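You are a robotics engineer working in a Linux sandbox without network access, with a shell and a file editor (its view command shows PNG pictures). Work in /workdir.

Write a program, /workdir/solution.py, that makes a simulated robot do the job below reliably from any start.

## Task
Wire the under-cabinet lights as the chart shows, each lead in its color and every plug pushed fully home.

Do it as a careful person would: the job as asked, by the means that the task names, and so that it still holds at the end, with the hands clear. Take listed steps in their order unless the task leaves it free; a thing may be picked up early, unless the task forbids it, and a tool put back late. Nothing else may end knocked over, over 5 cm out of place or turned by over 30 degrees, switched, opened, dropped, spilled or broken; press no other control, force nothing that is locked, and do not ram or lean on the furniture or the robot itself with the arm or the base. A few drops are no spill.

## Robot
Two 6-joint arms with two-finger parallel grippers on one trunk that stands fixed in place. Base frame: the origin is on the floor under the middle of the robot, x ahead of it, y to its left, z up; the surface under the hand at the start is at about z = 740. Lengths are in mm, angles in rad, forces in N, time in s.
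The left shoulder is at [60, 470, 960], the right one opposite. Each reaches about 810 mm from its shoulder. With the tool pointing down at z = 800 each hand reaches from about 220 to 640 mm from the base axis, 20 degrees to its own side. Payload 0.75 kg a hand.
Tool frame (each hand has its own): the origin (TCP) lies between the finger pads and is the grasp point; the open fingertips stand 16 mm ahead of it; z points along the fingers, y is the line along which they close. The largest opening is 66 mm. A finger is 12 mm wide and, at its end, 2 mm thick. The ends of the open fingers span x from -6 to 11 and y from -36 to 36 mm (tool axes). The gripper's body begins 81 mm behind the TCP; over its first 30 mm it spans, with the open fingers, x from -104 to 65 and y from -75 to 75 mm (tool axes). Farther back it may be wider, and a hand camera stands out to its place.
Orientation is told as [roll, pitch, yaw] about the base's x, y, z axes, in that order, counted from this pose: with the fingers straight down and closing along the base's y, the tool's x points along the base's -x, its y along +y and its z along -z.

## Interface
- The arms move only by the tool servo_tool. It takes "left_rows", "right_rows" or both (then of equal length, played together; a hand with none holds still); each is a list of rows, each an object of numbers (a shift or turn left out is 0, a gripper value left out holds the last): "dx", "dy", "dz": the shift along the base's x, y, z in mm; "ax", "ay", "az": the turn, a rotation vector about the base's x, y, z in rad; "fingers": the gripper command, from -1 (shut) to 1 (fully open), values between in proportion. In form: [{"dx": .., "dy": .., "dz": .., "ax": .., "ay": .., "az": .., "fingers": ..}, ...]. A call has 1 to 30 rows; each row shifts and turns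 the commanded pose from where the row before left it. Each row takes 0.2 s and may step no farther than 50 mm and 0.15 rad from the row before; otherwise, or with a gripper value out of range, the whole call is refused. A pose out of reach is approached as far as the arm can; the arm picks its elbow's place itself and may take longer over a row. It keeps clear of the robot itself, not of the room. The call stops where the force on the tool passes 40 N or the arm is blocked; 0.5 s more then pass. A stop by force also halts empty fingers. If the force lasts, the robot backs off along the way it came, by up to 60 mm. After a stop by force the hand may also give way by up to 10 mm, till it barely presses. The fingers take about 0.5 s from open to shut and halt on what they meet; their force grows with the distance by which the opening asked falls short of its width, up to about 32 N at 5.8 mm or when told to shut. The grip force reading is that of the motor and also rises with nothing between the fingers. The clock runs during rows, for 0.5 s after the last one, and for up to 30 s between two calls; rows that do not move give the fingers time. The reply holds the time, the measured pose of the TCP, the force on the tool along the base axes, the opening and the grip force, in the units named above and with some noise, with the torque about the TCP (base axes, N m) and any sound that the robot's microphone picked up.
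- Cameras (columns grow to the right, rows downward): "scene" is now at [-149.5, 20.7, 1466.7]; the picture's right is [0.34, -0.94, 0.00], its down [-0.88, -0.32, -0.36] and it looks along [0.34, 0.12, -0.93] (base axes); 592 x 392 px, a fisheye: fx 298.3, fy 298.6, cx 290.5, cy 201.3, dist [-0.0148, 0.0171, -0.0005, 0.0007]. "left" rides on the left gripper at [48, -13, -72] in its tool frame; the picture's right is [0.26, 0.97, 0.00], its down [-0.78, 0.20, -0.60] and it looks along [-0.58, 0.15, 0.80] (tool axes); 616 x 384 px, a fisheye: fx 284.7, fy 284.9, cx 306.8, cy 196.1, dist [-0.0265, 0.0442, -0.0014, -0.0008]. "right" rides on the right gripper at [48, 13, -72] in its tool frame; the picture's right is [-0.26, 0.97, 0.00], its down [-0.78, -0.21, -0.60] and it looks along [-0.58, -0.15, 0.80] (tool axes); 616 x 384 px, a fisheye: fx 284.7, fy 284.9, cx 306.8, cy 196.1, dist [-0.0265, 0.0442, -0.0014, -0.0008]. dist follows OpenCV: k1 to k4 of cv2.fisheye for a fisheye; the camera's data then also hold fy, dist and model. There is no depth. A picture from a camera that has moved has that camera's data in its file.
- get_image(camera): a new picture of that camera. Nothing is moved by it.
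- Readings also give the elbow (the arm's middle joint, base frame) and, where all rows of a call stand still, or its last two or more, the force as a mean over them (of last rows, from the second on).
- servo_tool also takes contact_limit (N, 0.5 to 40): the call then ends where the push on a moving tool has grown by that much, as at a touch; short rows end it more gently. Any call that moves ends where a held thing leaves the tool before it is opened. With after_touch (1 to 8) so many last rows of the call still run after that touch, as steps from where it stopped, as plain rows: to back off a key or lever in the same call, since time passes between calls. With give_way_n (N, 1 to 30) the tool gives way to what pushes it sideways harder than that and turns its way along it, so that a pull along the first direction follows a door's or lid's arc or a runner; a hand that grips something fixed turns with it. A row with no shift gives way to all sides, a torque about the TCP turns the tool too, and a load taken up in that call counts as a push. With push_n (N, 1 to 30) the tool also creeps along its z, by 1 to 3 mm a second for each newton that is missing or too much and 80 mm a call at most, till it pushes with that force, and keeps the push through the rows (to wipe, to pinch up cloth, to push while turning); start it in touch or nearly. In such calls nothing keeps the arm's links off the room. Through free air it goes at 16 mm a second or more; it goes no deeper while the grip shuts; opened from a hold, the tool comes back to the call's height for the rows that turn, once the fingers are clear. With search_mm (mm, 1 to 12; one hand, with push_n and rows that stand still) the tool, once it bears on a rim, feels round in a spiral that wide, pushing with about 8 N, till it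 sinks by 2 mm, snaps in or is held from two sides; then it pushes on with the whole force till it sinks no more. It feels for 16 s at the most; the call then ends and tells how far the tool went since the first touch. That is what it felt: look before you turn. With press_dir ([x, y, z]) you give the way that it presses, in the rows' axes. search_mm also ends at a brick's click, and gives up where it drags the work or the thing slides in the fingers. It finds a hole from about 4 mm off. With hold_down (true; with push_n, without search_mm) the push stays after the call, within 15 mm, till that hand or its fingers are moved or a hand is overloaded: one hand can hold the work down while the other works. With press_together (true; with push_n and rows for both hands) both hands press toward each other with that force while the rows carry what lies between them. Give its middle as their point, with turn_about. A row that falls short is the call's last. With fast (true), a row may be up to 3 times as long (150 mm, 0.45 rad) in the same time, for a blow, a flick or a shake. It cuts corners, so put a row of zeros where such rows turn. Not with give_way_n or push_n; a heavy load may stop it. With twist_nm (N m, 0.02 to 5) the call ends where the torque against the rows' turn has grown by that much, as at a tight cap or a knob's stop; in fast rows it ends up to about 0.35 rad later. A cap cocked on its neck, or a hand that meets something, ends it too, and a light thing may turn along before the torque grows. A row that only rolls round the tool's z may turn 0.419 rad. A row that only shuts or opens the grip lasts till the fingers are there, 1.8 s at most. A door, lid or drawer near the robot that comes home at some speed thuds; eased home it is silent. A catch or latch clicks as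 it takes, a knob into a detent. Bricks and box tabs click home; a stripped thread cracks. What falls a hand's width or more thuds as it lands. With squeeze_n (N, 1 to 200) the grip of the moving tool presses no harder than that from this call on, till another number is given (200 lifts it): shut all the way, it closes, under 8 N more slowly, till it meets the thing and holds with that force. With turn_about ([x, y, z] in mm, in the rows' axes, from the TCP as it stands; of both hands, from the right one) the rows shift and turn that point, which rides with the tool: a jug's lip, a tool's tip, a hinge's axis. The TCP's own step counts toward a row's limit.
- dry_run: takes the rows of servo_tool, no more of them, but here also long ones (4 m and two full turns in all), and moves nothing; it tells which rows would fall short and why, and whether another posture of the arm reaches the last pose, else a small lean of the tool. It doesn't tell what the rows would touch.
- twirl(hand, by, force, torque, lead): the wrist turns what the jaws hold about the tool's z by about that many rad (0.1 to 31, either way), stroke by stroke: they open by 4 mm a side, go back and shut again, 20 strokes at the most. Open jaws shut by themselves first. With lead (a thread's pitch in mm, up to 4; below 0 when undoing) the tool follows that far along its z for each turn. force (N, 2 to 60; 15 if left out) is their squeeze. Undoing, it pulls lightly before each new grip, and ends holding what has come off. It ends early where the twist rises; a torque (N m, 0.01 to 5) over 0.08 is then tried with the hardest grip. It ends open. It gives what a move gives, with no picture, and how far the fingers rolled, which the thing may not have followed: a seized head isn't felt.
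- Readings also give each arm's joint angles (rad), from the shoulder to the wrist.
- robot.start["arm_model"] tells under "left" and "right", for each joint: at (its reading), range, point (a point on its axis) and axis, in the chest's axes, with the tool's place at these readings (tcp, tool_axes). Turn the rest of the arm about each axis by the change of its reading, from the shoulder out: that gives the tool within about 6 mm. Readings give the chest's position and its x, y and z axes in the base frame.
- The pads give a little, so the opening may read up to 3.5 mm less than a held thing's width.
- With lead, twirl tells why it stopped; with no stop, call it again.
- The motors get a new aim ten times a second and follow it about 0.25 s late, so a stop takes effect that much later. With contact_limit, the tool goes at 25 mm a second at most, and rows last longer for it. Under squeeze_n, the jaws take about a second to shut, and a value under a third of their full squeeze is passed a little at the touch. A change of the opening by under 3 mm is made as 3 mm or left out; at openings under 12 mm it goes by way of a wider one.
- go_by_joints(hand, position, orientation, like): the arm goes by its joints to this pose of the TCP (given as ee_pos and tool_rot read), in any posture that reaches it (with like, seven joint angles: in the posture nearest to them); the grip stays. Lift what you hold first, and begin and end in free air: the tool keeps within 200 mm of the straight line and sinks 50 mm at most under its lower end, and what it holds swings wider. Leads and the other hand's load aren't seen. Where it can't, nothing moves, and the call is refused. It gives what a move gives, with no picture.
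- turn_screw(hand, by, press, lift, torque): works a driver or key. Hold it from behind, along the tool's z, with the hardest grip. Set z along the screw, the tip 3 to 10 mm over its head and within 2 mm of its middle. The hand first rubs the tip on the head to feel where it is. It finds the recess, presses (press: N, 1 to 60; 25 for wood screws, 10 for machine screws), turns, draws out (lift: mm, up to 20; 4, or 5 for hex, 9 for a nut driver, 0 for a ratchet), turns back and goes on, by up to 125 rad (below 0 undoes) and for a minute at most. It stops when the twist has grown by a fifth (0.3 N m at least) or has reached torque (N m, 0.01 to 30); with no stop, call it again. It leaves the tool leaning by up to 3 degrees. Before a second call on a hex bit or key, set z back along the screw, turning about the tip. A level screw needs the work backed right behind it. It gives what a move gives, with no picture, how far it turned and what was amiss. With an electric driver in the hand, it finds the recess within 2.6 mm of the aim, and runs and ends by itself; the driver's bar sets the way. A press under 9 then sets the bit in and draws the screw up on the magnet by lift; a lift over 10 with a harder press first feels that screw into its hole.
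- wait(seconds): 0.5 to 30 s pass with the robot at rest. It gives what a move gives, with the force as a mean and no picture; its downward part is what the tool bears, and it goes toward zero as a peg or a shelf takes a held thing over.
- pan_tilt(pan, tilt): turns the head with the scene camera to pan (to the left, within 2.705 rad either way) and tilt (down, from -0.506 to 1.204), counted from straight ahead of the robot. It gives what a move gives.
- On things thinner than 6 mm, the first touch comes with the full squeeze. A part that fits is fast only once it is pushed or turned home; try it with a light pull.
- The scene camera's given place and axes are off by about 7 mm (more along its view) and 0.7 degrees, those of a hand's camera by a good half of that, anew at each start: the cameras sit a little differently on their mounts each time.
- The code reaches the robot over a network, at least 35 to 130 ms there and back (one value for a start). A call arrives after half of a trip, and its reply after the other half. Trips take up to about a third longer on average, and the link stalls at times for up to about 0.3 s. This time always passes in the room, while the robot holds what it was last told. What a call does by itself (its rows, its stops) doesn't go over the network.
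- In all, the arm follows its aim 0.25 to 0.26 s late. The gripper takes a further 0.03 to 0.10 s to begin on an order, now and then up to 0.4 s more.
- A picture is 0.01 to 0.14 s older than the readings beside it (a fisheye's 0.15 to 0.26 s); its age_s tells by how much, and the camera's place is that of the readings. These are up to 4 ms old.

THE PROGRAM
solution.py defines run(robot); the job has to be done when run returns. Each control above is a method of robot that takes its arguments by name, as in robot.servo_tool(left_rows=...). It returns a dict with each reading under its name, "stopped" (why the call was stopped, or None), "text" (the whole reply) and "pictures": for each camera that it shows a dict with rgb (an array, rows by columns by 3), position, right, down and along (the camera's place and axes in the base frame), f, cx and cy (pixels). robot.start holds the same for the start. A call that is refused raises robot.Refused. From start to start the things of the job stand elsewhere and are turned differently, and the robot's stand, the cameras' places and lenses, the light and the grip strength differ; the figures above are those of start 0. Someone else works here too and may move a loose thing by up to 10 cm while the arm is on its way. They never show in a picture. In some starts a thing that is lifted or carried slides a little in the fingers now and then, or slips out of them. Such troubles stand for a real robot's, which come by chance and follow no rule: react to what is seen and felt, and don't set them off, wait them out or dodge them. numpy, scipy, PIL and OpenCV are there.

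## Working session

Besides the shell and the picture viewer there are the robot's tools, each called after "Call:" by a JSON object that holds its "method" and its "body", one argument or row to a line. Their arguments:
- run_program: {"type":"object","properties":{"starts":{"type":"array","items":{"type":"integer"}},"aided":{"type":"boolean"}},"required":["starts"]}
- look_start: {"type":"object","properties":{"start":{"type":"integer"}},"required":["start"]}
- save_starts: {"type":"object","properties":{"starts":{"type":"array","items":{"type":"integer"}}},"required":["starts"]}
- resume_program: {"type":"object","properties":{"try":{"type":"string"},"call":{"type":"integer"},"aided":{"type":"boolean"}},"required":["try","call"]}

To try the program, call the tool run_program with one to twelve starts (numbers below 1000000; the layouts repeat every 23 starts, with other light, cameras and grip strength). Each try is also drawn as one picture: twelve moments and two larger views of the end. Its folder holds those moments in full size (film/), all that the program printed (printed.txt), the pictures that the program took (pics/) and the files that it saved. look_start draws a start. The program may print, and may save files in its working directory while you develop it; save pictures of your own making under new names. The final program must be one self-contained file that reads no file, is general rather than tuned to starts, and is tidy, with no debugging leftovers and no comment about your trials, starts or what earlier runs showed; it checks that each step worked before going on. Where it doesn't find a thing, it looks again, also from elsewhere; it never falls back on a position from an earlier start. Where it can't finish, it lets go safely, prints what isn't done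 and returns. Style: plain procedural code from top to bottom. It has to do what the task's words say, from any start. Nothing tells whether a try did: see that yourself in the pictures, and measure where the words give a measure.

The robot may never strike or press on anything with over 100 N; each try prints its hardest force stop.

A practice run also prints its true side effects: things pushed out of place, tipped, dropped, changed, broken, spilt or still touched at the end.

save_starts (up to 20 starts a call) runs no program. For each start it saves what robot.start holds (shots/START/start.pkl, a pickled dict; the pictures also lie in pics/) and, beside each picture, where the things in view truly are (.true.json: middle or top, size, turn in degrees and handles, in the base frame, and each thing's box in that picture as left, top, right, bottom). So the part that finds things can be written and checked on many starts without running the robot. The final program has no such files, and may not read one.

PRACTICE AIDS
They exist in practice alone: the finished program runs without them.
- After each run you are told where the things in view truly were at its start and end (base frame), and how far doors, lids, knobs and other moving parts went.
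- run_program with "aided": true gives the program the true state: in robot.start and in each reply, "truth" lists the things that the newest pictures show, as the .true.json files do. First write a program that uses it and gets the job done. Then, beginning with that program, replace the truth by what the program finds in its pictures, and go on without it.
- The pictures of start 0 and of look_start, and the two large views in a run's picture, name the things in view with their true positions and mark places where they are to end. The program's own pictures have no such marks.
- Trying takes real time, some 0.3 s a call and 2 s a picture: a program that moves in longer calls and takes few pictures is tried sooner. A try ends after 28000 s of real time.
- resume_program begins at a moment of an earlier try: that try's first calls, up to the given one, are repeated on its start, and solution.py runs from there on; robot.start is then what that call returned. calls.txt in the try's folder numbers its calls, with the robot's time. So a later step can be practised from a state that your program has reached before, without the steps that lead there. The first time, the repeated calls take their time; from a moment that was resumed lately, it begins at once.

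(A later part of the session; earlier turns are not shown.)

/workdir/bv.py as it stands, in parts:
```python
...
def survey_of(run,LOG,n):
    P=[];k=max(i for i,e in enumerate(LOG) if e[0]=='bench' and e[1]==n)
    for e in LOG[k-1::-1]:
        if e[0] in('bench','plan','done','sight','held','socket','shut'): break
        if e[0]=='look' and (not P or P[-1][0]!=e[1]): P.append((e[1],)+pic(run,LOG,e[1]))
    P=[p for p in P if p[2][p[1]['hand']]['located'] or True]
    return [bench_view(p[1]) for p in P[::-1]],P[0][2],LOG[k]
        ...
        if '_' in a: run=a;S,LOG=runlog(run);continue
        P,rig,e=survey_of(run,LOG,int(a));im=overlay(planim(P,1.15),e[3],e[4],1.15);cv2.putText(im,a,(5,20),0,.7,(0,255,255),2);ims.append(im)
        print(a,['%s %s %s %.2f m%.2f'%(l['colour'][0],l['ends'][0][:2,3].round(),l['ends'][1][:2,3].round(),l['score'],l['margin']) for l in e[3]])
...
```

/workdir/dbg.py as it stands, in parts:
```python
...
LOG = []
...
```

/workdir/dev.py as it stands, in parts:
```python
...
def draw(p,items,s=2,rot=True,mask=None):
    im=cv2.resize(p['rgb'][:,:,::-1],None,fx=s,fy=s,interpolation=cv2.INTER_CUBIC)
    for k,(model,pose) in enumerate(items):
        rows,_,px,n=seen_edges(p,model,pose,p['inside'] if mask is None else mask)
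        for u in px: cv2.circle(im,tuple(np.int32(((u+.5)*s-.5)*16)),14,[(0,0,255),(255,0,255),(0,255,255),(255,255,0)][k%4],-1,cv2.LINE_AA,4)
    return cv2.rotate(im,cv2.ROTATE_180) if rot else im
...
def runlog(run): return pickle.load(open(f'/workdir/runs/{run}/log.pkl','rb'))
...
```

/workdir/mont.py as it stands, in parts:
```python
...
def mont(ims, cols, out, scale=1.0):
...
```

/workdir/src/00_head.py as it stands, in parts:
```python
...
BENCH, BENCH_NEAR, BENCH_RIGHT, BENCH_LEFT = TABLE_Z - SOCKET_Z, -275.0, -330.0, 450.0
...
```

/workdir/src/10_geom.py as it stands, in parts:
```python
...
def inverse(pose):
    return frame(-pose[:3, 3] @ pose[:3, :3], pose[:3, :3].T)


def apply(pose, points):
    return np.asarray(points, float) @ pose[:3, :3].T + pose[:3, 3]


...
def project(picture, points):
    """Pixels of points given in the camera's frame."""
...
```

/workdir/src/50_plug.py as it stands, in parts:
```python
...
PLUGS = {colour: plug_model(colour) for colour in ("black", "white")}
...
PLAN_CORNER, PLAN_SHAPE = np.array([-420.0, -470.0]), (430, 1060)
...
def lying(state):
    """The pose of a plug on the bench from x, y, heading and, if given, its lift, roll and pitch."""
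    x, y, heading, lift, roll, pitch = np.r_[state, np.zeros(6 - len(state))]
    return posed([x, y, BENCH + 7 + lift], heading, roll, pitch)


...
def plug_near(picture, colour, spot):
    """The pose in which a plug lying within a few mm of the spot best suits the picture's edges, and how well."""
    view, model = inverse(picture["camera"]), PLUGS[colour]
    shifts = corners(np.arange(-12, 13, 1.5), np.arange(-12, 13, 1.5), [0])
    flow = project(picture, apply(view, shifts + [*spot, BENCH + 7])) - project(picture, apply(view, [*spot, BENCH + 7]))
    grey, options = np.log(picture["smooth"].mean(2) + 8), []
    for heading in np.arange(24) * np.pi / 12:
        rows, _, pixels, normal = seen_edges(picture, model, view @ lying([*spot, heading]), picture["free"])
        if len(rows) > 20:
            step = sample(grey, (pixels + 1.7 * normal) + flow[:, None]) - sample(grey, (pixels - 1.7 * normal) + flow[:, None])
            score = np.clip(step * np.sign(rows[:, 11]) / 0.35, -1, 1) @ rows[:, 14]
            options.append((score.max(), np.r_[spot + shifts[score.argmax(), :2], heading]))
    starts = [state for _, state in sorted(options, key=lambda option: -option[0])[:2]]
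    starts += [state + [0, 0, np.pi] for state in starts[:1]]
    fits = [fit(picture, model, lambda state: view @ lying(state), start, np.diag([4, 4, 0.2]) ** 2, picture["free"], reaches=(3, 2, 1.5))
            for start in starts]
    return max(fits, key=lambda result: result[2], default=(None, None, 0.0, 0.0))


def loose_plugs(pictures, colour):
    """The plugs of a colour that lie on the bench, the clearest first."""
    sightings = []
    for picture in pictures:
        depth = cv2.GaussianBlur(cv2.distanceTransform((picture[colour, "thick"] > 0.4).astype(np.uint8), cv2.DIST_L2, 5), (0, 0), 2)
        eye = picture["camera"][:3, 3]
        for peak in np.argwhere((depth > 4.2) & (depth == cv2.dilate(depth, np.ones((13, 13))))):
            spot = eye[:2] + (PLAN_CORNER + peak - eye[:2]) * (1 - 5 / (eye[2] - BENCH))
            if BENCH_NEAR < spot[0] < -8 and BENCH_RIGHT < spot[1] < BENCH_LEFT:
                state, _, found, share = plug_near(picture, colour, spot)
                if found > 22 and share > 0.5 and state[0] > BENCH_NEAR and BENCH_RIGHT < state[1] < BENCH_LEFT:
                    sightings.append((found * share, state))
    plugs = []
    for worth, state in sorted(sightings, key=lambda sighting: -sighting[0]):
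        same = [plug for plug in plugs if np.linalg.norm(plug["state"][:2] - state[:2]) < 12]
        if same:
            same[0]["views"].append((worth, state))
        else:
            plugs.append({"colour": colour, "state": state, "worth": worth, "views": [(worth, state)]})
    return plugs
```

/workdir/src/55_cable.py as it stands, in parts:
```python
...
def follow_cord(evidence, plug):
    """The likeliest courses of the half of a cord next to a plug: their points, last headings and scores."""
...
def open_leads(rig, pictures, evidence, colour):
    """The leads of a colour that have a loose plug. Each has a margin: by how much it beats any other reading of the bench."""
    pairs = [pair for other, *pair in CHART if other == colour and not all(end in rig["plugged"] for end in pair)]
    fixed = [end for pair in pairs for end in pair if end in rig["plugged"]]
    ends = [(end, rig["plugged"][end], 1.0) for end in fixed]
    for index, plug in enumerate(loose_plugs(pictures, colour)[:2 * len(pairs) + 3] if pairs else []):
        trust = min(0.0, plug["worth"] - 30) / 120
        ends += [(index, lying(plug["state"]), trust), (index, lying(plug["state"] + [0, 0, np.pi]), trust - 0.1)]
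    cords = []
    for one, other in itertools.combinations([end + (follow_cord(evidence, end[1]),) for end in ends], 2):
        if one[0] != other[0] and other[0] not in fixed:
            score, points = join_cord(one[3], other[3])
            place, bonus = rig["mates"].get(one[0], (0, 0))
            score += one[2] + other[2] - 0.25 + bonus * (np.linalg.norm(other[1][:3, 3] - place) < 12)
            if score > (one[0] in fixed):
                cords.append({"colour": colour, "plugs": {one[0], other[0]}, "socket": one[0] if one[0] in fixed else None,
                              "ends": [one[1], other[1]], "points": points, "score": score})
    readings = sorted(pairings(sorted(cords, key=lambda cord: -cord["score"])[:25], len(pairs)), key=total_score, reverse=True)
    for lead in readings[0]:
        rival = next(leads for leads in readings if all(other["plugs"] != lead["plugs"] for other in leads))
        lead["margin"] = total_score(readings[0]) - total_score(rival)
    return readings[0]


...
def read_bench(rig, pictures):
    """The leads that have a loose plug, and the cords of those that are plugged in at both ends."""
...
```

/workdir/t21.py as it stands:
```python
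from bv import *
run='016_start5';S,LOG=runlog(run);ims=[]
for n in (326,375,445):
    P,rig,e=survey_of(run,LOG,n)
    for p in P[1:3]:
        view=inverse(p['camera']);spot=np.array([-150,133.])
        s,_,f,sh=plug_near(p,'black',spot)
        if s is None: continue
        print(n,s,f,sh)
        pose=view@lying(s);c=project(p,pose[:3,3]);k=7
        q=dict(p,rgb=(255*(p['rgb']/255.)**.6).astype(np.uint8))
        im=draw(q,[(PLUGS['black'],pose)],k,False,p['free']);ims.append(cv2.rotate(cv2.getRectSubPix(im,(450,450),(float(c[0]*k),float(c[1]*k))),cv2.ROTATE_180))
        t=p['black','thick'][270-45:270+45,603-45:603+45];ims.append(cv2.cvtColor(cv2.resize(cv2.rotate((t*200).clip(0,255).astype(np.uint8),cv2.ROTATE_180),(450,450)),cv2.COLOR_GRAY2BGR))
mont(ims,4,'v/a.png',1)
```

View /workdir/v/a.png

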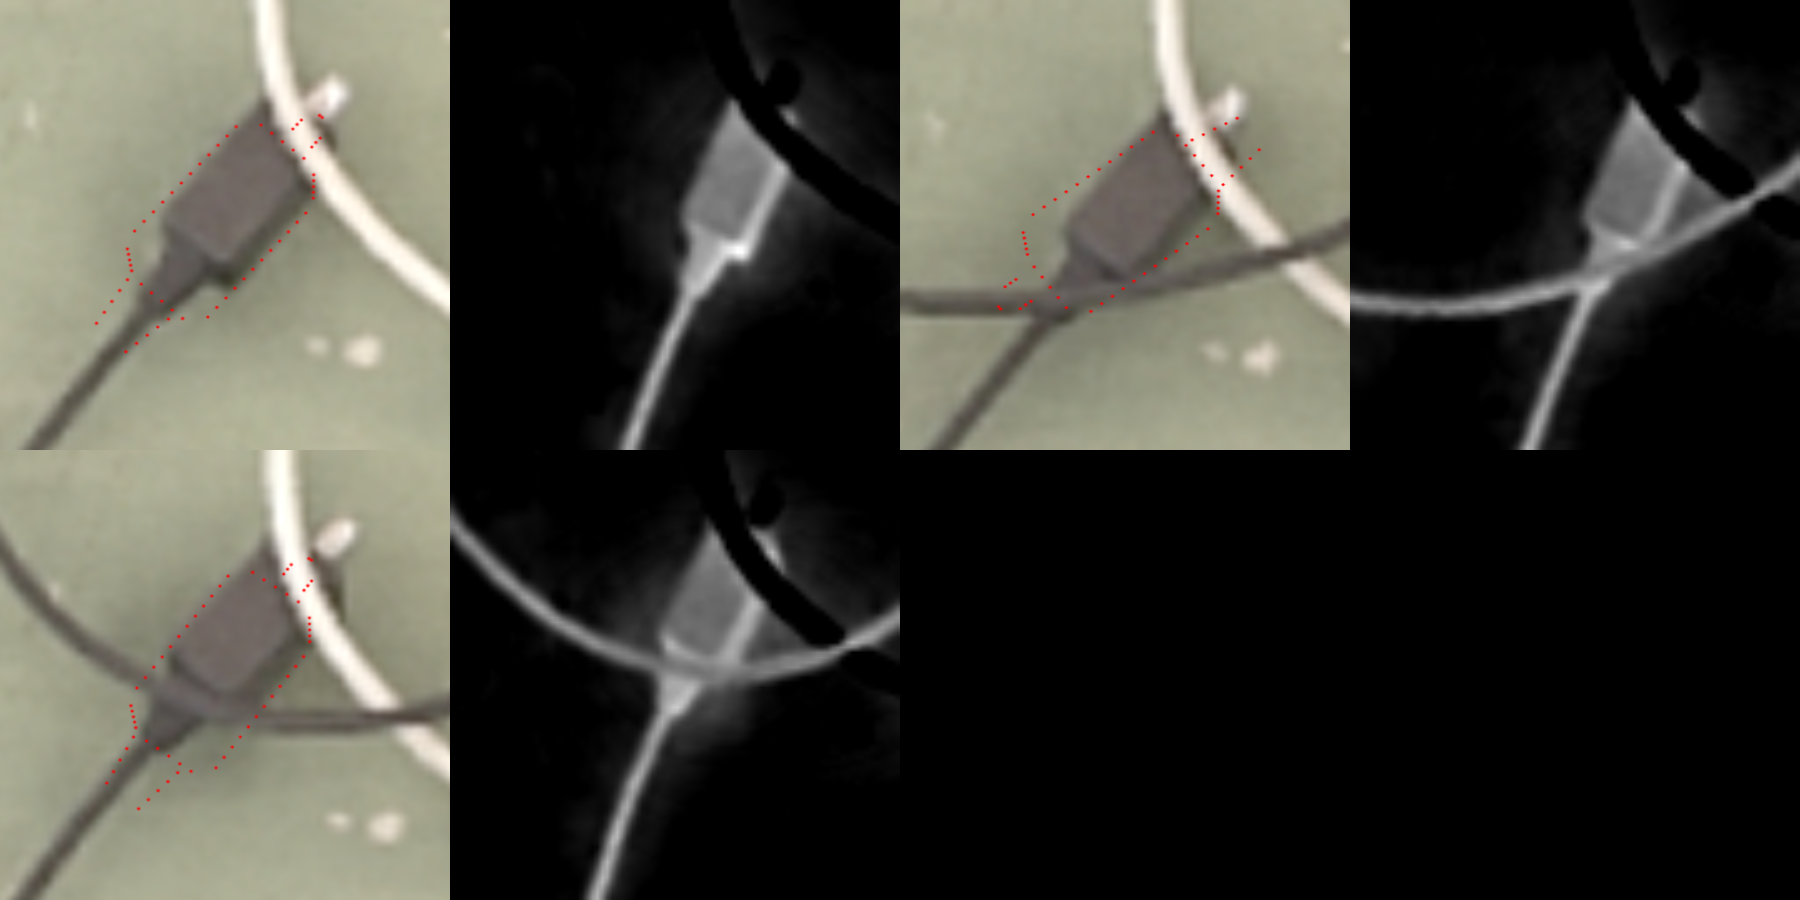

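```bash
cd /workdir && python3 - <<'E'
def sub(f,a,b):
    s=open(f).read(); assert s.count(a)==1,(f,a,s.count(a)); open(f,'w').write(s.replace(a,b))
f='src/50_plug.py'
sub(f,'''/ 0.35, -1, 1) @''','''/ 0.35, -0.3, 1) @''')
sub(f,'''    starts += [state + [0, 0, np.pi] for state in starts[:1]]
''','''    starts += [state + [along * np.cos(state[2]), along * np.sin(state[2]), flip]
               for state in starts[:1] for along in (-5, 0, 5) for flip in (0, np.pi) if along or flip]
''')
E
python3 t21.py
(python3 t22.py 016_start5 016_start12 016_start4 016_start6 016_start7 > o1.txt 2>&1 &  python3 t22.py 016_start8 016_start9 016_start10 016_start11 016_start13 015 > o2.txt 2>&1; wait); cat o1.txt o2.txt | cut -c1-250
```

```text
326 [-143.2   118.52    5.87] 41.80000000000001 0.7491039426523298
375 [-142.47  118.08    5.87] 38.0656361498577 0.6821798593164461
445 [-137.55  122.41    5.85] 40.70000000000001 0.7293906810035843
016_start12 
  27: b[ 54. 146.] 0.19 m0.19 w6 [(37, -99, -280), (37, -73, -153), (35, -80, -48)] NEWw[-99.   2.] 0.23 m0.00 NEWw[-153.  -59.] 0.21 m0.03 NEWw[-95. -11.] 0.17 m0.05
  80: w[-162. -144.] 1.43 m0.23 w[-259. -195.] 0.47 m0.23
  117: w5 [(41, -112, -259)] NEWw[-162.  -84.] 1.21 m0.05 NEWw[-227.    3.] 0.47 m0.01 FEWER
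  143: w[-84.   2.] 0.47 m0.05 w[-259. -227.] 0.44 m0.05
  169: w5 [(17, -100, -91)] w[-259. -227.] 0.45 m0.04 w[-85.   2.] 0.38 m0.04
  207: NEWw[-259. -162.] 1.17 m0.05 NEWw[-85.   2.] 0.52 m0.05 w[-227.  -68.] 0.08 m0.08
  229: NEWw[-259. -162.] 1.20 m0.04 NEWw[-85.   2.] 0.52 m0.04 w[-227.  -70.] 0.05 m0.05
  267: NEWw[-162.  -65.] 1.41 m0.71 w[-85.  35.] 0.52 m0.09 w[-259. -227.] 0.47 m0.09
  294: w[-86.  35.] 0.53 m0.05 w[-259. -227.] 0.46 m0.05
  344: w[-162.  -39.] 1.36 m0.25 w[-259. -227.] 0.43 m0.25
  483: w3 [(21, -57, 9)] NEWw[-162.    9.] 1.32 m1.32
  536: NEWw[-162.    9.] 1.34 m1.34
  800: NEWw[-162.    8.] 1.38 m1.38
  1069: NEWw[-162.    8.] 1.40 m1.40
016_start4 
016_start5 
  326: NEWb[119. 212.] 0.59 m0.47
  375: NEWb[118. 213.] 0.56 m0.56
  445: NEWb[122. 213.] 0.55 m0.55
  481: b2 [(31, -137, 122), (26, 2, 245)]
  518: b2 [(36, -137, 122), (20, 3, 245)]
  555: b2 [(30, -137, 123), (28, 5, 220), (17, -18, -73)]
  592: b2 [(31, 3, 208), (30, -138, 122)]
  666: b2 [(32, -137, 122), (29, 7, 220), (16, -18, -75)]
  843: b2 [(25, -103, 222), (20, -17, -77)] NEWb[170. 222.] 0.40 m0.40
  866: NEWb[170. 222.] 0.39 m0.39
  889: NEWb[171. 222.] 0.40 m0.40
  911: NEWb[171. 221.] 0.45 m0.45
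  933: b2 [(25, -102, 195), (24, -103, 222), (14, -17, -76)] NEWb[171. 196.] 0.45 m0.06
  956: b2 [(28, 8, 220), (25, -103, 222), (18, -17, -76)] NEWb[171. 223.] 0.40 m0.40
  979: b2 [(30, 9, 220), (26, -103, 222), (25, -103, 195)] NEWb[171. 196.] 0.48 m0.06
  1002: b2 [(26, -103, 222), (25, -103, 195), (14, -18, -76)] NEWb[171. 196.] 0.47 m0.06
016_start6 
016_start7 
015_start0 
015_start1 
015_start2 
  24: NEWb[343. 412.] 0.12 m0.12
  145: w6 [(31, -72, -154)]
  207: w5 [(39, -71, -154)]
  262: b[343. 413.] 0.23 m0.23 w4 [(15, -106, 15)]
  310: b[343. 413.] 0.25 m0.25 w3 [(39, -67, -238)]
  358: w2 []
  378: w2 [(25, -119, 16)]
  398: w2 [(25, -113, 18)] FEWER
  436: w2 [(38, -115, 23)] FEWER
015_start3 
  178: w[-90. -34.] 1.55 m0.07 w[-49.  39.] 0.54 m0.07
016_start10 
016_start11 
016_start13 
  27: w[-65.  18.] 0.51 m0.06 w[-114.  -21.] 0.39 m0.06
016_start8 
016_start9 
  24: w[-285. -199.] 0.16 m0.16
  73: w[-284. -199.] 0.16 m0.16
  122: w[-284. -199.] 0.16 m0.16
  187: w[-284. -199.] 0.17 m0.17
  235: w[-284. -198.] 0.18 m0.18
  281: w[-284. -199.] 0.19 m0.19
  329: w[-284. -199.] 0.19 m0.19
```

```bash
cd /workdir && python3 - <<'E'
s=open('bv.py').read()
s=s.replace("""P,rig,e=survey_of(run,LOG,int(a));im=""","""P,rig,e=survey_of(run,LOG,int(a.rstrip('n')));rig['mates']={}
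        if a[-1]=='n': e=(0,0,0)+read_bench(rig,P)
        im=""")
open('bv.py','w').write(s)
E
python3 bv.py 016_start9 24n 015_start2 24n 358n 398n 015_start3 178n 016_start13 27n
```

```text
24n ['b [-114.  236.] [-97. 147.] 0.55 m0.55', 'b [-156.  309.] [-192.  391.] 0.43 m0.43', 'w [ -64. -144.] [-68. -53.] 0.49 m0.49', 'w [-137.   -4.] [-119.  -93.] 0.45 m0.45', 'w [-171. -199.] [-139. -285.] 0.16 m0.16']
24n ['b [-88. 251.] [-142.  178.] 0.45 m0.45', 'b [-181.  343.] [-123.  412.] 0.12 m0.12', 'w [-71. -22.] [-104. -107.] 0.50 m0.50', 'w [-92.  60.] [-139.  -16.] 0.46 m0.46', 'w [ -71. -245.] [ -72. -153.] 0.40 m0.40']
358n ['b [-181.  343.] [-123.  413.] 0.29 m0.29']
398n ['b [-182.  344.] [-123.  413.] 0.25 m0.25']
178n ['b [-43. 157.] [-52. 247.] 0.60 m0.60', 'b [-114.  302.] [-64. 377.] 0.60 m0.60', 'w [-14. -34.] [-102.  -90.] 1.55 m0.07', 'w [-110.   39.] [-95. -49.] 0.54 m0.07']
27n ['b [-136.  231.] [-138.  322.] 0.41 m0.41', 'b [-82.  67.] [-93. 158.] 0.35 m0.35', 'w [-109.   18.] [-145.  -65.] 0.51 m0.06', 'w [ -89. -221.] [ -76. -131.] 0.43 m0.43', 'w [-144.  -21.] [-143. -114.] 0.39 m0.06']
```

View /workdir/v/a.png

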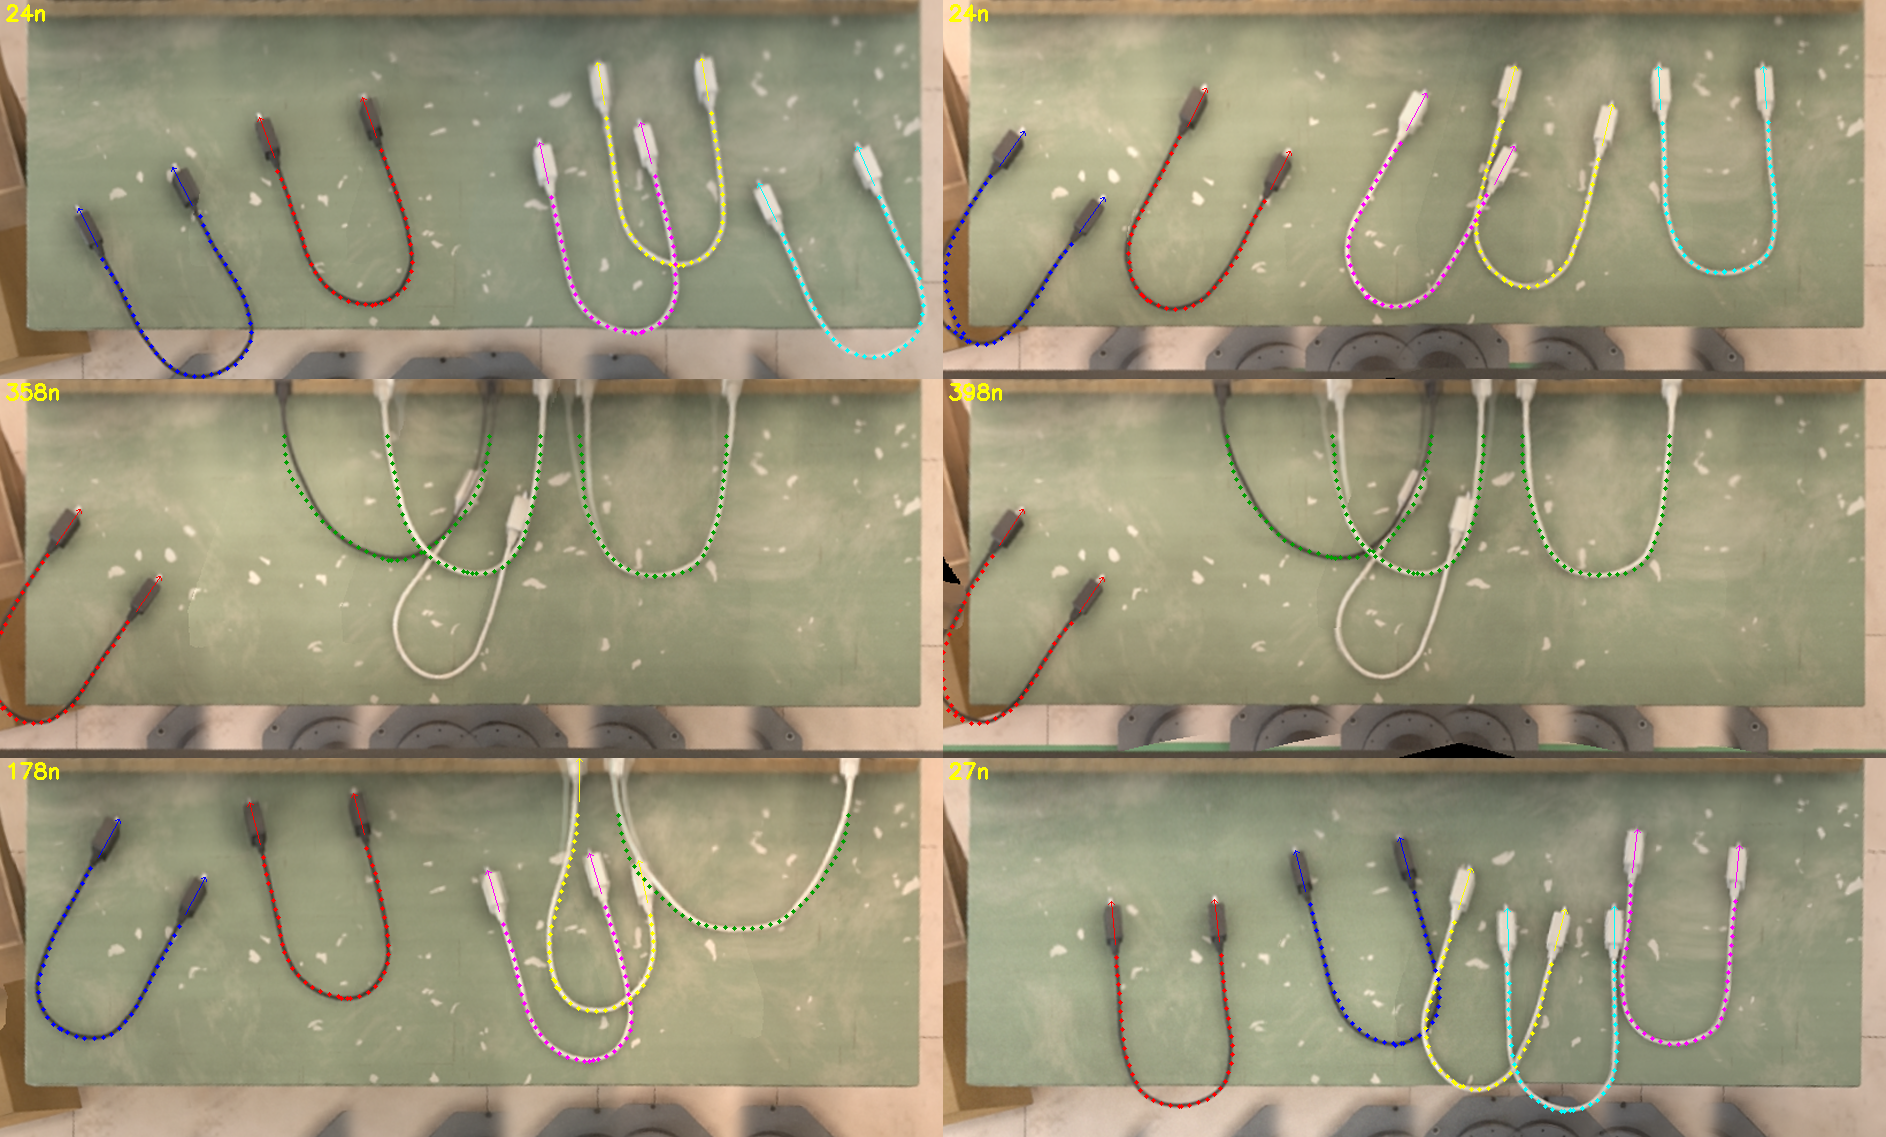

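```bash
cd /workdir && cat > t21.py <<'E'
from bv import *
run='015_start2';S,LOG=runlog(run);ims=[]
for n in (358,398):
    P,rig,e=survey_of(run,LOG,n)
    for p in P:
        colour='white'
        depth = cv2.GaussianBlur(cv2.distanceTransform((p[colour, "thick"] > 0.4).astype(np.uint8), cv2.DIST_L2, 5), (0, 0), 2)
        eye = p["camera"][:3, 3];view=inverse(p['camera'])
        out=[]
        for peak in np.argwhere((depth > 2.8) & (depth == cv2.dilate(depth, np.ones((13, 13))))):
            spot = eye[:2] + (PLAN_CORNER + peak - eye[:2]) * (1 - 5 / (eye[2] - BENCH))
            if -275<spot[0]<-20 and -330<spot[1]<450:
                s,_,f,sh=plug_near(p,colour,spot); out.append('%s d%.1f %.0f %.2f'%(spot.round(),depth[tuple(peak)],f,sh))
        if out: print(n,eye.round(),out)
        if abs(eye[1])<150:
            c=project(p,apply(view,[-105,35,-25]));k=4;ims.append(cv2.rotate(cv2.getRectSubPix(cv2.resize(p['rgb'][:,:,::-1],None,fx=k,fy=k,interpolation=cv2.INTER_CUBIC),(480,400),(float(c[0]*k),float(c[1]*k))),cv2.ROTATE_180))
mont(ims,3,'v/a.png',1)
E
python3 t21.py; python3 sm.py 015_start2 | cut -c1-200
```

```text
358 [-271.   24.  230.] ['[-113.   18.] d7.6 32 0.47']
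398 [-257.   62.  230.] ['[-108.   15.] d8.0 43 0.58']
398 [-255.   -9.  227.] ['[-114.   18.] d7.6 37 0.67']
== runs/015_start2 ['All five leads are plugged in.', 'real 959 cpu 68']
24 L5 spIN [-142.  178.] l c1 p20 held(43 0.39) | 1.6 e[ 1.4 -1.2  2.9] held(57 0.39) held(60 0.39) | 4.3 5.4 6.2 8.5* 10.9 OK
90 L5 diOUT [-83. 242.] l c0 p20 SLID(107 [-0.6  0.3  4.9] -3 0.66>0.39) SLID(110 [ 0.4  0.2 -3.5] 5 0.72>0.40) | 3.7 6.2 8.2* 10.4 OK
145 L4 li1 [-71. -22.] r c3 p26 | 0.2 e[0.1 2.9 2.5] | 2.8 4.9!* 8.4 OK
207 L4 sp1 [-98. -99.] r c0 p20 | 1.4 3.5 5.0 6.5* 9.1 OK
262 L4 sp2 [ -72. -154.] r c0 p20 | 2.5 5.3 6.9* 10.3 OK
310 L4 li2 [ -68. -239.] r c0 p20 | 2.3 3.9 5.5* 9.7 OK
358 L4
378 L4
398 L5 li3 [-113.   18.] r c36 p20 back34! FAIL
436 L5 li3 [-116.   23.] r c0 p20 | 1.2 2.1 e[ 2.   0.5 -0.2] | 1.6 3.5 5.1* 8.4 OK
506 L5 sp3 [-104.  -12.] r c12 p8 a-20 n RELAY[-90. -80.] NOT(509) NOT(509) NOT(512) NOT(512) back37
540 L5 sp3 [-92. -78.] r c0 p20 | 3.3 4.5 6.3 8.5* 10.3 OK
595 L5 diIN [-181.  344.] l c2 p14 | 4.0 6.7* 10.5 OK
642 L5 drOUT [-127.  417.] l c0 p20 | 3.3 5.1 5.7 6.4! 6.5 7.2! 7.5 e[ 7.4  0.  -0.7] [drOUT -3.5 23 0.80] 6.1 6.3 6.3 6.5 6.9! 7.0!* 10.6 OK [spIN 0.3 14 0.56]
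```

View /workdir/v/a.png

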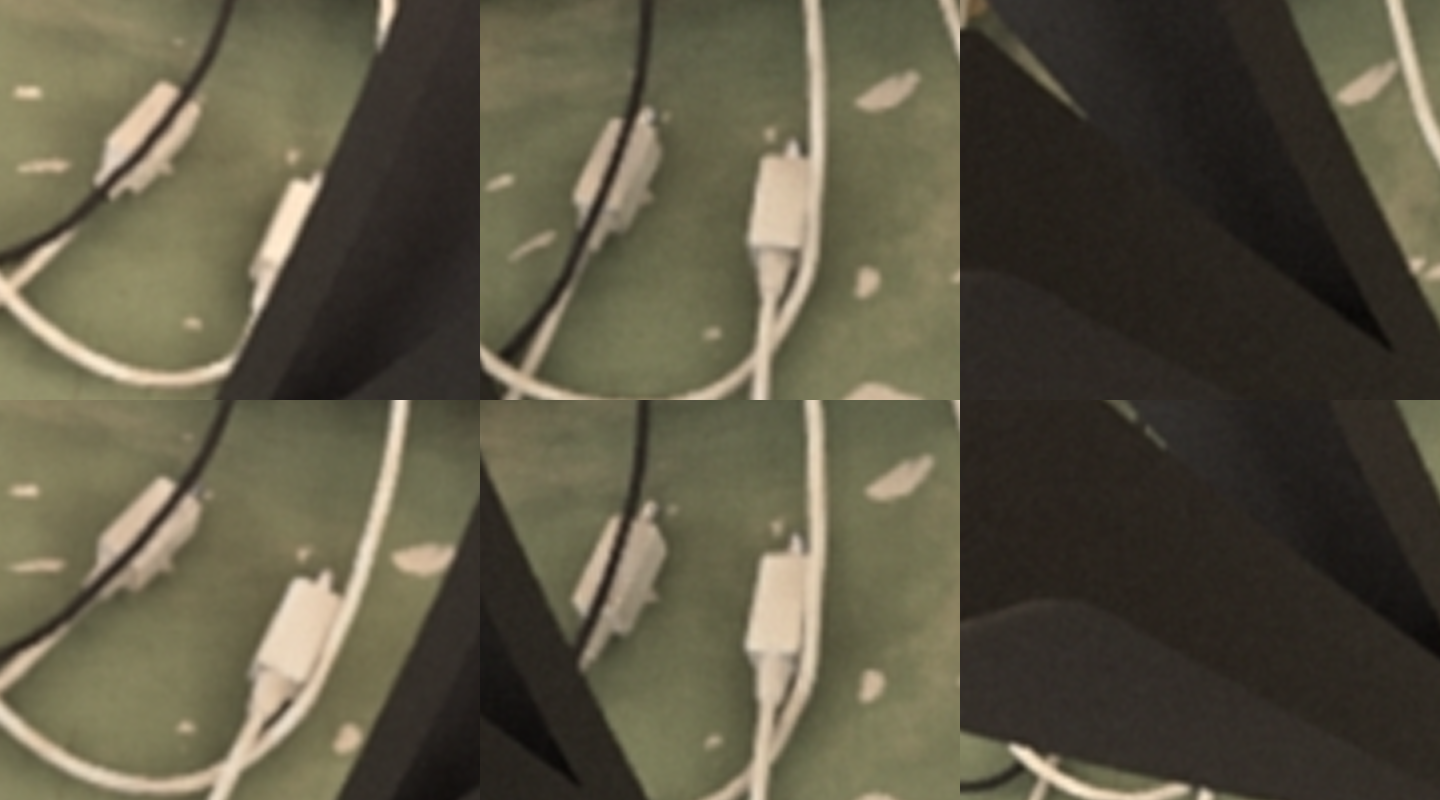

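```bash
cd /workdir && python3 - <<'E'
def sub(f,a,b):
    s=open(f).read(); assert s.count(a)==1,(f,a,s.count(a)); open(f,'w').write(s.replace(a,b))
f='src/50_plug.py'
sub(f,'''        depth = cv2.GaussianBlur(cv2.distanceTransform((picture[colour, "thick"] > 0.4).astype(np.uint8), cv2.DIST_L2, 5), (0, 0), 2)
''','''        blobs = cv2.morphologyEx((picture[colour, "thick"] > 0.3).astype(np.uint8), cv2.MORPH_CLOSE, np.ones((7, 7)))
        depth = cv2.GaussianBlur(cv2.distanceTransform(blobs, cv2.DIST_L2, 5), (0, 0), 2)
''')
sub(f,'found > 22 and share > 0.5 and','found > 22 and share > 0.45 and')
f='src/55_cable.py'
sub(f,'''    cords = []
    for one, other in itertools.combinations([end + (follow_cord(evidence, end[1]),) for end in ends], 2):
''','''    ends = [end + (follow_cord(evidence, end[1]),) for end in ends]
    # While no lead is half plugged in, a plug whose mate is hidden can be taken too.
    cords = [{"colour": colour, "plugs": {name}, "socket": None, "ends": [pose, pose], "points": half[0][0], "score": 0.01 + trust / 8}
             for name, pose, trust, half in ends if trust > -0.08 and not fixed]
    for one, other in itertools.combinations(ends, 2):
''')
E
python3 t21.py >/dev/null
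time (python3 t22.py 016_start5 016_start4 016_start6 016_start7 015_start2 014_start1 014_start2 > o1.txt 2>&1 &  python3 t22.py 016_start8 016_start9 016_start10 016_start11 016_start13 015_start[013] > o2.txt 2>&1; wait); cat o1.txt o2.txt | cut -c1-250
```

```text
014_start1 
014_start2 
015_start2 
  24: NEWb[343. 343.] 0.01 m0.00
  145: NEWw[-16.  61.] 0.48 m0.47
  207: b[343. 412.] 0.25 m0.24 NEWw[-15.  61.] 0.48 m0.48
  262: b[343. 413.] 0.24 m0.23 w4 [(17, -110, 16)] NEWw[17. 61.] 0.37 m0.36
  310: w3 [(19, -118, 20)] NEWw[21. 61.] 0.23 m0.23
  358: w2 [(17, -126, 21)] NEWw[22. 61.] 0.12 m0.11
  378: w2 [(19, -123, 17), (19, -107, 13)] NEWw[13. 61.] 0.41 m0.17
  398: b[344. 413.] 0.25 m0.24
  436: b2 [(44, -122, 412), (19, -7, -13)]
  540: b2 [(42, -122, 412), (21, -149, 75), (18, -8, -13)]
  595: b2 [(44, -122, 412), (19, -7, -13)] b[344. 413.] 0.25 m0.24
016_start4 
016_start5 
  70: b4 [(41, -145, 376), (19, -272, 190)]
  180: b4 [(42, -144, 376), (20, -272, 193)]
  279: b4 [(39, -150, 132), (20, -273, 199)]
  326: NEWb[119. 212.] 0.59 m0.47
  375: b3 [(27, -142, 118), (19, -271, 189)] NEWb[118. 212.] 0.56 m0.56
  445: b2 [(30, -137, 122), (18, -272, 202)] NEWb[122. 213.] 0.54 m0.53
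  481: b2 [(38, 3, 209), (32, -137, 122), (16, 3, 18)]
  518: b2 [(36, -137, 122), (32, 5, 209), (20, 3, 245)]
  555: b2 [(31, 3, 209), (29, -137, 123), (20, -6, -256)]
  592: b2 [(31, 3, 208), (30, -138, 122), (30, 6, 220)]
  629: b2 [(35, -137, 122), (29, 6, 220), (27, 6, 208)]
  666: b2 [(32, -137, 122), (19, -11, 40), (18, -18, -75)]
  703: b2 [(31, -137, 122), (30, 8, 220), (14, -20, -46)]
  843: b2 [(30, -102, 203), (25, -103, 222), (21, -17, -77)] b[170. 203.] 0.49 m0.11
  866: b2 [(27, 8, 220), (26, -102, 203), (25, -103, 222)] b[170. 203.] 0.47 m0.08
  889: b2 [(30, -102, 203), (25, -103, 222), (16, -17, -76)] b[171. 204.] 0.51 m0.11
  911: b2 [(36, -102, 203), (24, -102, 220), (15, -17, -77)] b[171. 203.] 0.51 m0.10
  933: b2 [(30, -102, 203), (25, -103, 222), (13, -17, -76)] b[171. 203.] 0.50 m0.09
  956: b2 [(31, -102, 203), (28, 8, 220), (24, -103, 222)] b[171. 203.] 0.51 m0.11
  979: b2 [(35, -102, 203), (25, -103, 222), (16, -17, -76)] b[171. 204.] 0.52 m0.12
  1002: b2 [(26, -103, 222), (26, -103, 203), (16, -17, -76)] b[171. 203.] 0.48 m0.07
016_start6 
  27: b4 [(43, -76, 215), (19, -73, -321)]
  130: b4 [(43, -77, 216), (19, -72, -321)]
016_start7 
015_start0 
015_start1 
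015_start3 
  178: w[-90. -34.] 1.55 m0.08 w[-49.  39.] 0.53 m0.08
  537: b1 [(54, -63, 373), (18, -20, -49)]
016_start10 
  366: b[310. 400.] 0.43 m0.20
016_start11 
  24: NEWw[-77. -77.] 0.01 m0.00
016_start13 
  27: w[-65.  18.] 0.51 m0.07 w[-114.  -21.] 0.40 m0.07
016_start8 
  24: b4 [(19, -76, 260)]
  216: w4 [(31, -124, -96), (18, -137, -91)]
016_start9 
  24: w[-285. -199.] 0.16 m0.15
  73: w[-284. -199.] 0.16 m0.15
  122: w[-284. -199.] 0.17 m0.16
  187: w[-284. -199.] 0.17 m0.17
  235: w[-284. -198.] 0.18 m0.17
  281: w[-284. -199.] 0.19 m0.19
  329: w[-284. -199.] 0.19 m0.18
real	4m13.665s
user	7m49.502s
sys	0m16.134s
```

```bash
cd /workdir && cat > t21.py <<'E'
from bv import *
import sys
ims=[]
for a in sys.argv[1:]:
    run,n,colour,x,y=a.split(':');S,LOG=runlog(run);at=np.array([float(x),float(y)])
    P,rig,e=survey_of(run,LOG,int(n))
    for p in P:
        blobs = cv2.morphologyEx((p[colour, "thick"] > 0.3).astype(np.uint8), cv2.MORPH_CLOSE, np.ones((7, 7)))
        depth = cv2.GaussianBlur(cv2.distanceTransform(blobs, cv2.DIST_L2, 5), (0, 0), 2)
        eye = p["camera"][:3, 3];view=inverse(p['camera'])
        out=[];items=[]
        for peak in np.argwhere((depth > 4.2) & (depth == cv2.dilate(depth, np.ones((13, 13))))):
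            spot = eye[:2] + (PLAN_CORNER + peak - eye[:2]) * (1 - 5 / (eye[2] - BENCH))
            if np.linalg.norm(spot-at)<35:
                s,_,f,sh=plug_near(p,colour,spot)
                if s is not None: out.append('%s d%.1f %s %.0f %.2f'%(spot.round(),depth[tuple(peak)],s,f,sh));items.append((PLUGS[colour],view@lying(s)))
        if out:
            print(a,eye.round(),out)
            c=project(p,apply(view,[*at,-25]));k=5;ims.append(cv2.rotate(cv2.getRectSubPix(draw(p,items,k,False,p['free']),(400,400),(float(c[0]*k),float(c[1]*k))),cv2.ROTATE_180))
mont(ims,4,'v/a.png',1)
E
python3 t21.py 016_start8:24:black:-76:260 016_start11:24:white:-164:-166 015_start2:24:black:-123:412 015_start2:358:white:-115:20; python3 bv.py 016_start11 24 >/dev/null; cp v/a.png v/b.png;  python3 t21.py 016_start8:24:black:-76:260 016_start11:24:white:-164:-166 015_start2:24:black:-123:412 015_start2:358:white:-115:20 >/dev/null
```

```text
016_start8:24:black:-76:260 [-288.  210.  242.] ['[-77. 260.] d6.7 [-76.7  260.14   6.4 ] 33 0.58']
016_start11:24:white:-164:-166 [-308. -119.  243.] ['[-156. -167.] d6.4 [-162.23 -166.23   -0.07] 48 0.85']
015_start2:24:black:-123:412 [-269.  361.  244.] ['[-128.  414.] d8.7 [-123.42  412.44    5.67] 51 0.91']
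015_start2:358:white:-115:20 [-271.   24.  230.] ['[-117.   19.] d8.0 [-126.67   21.51    3.15] 35 0.51']
```

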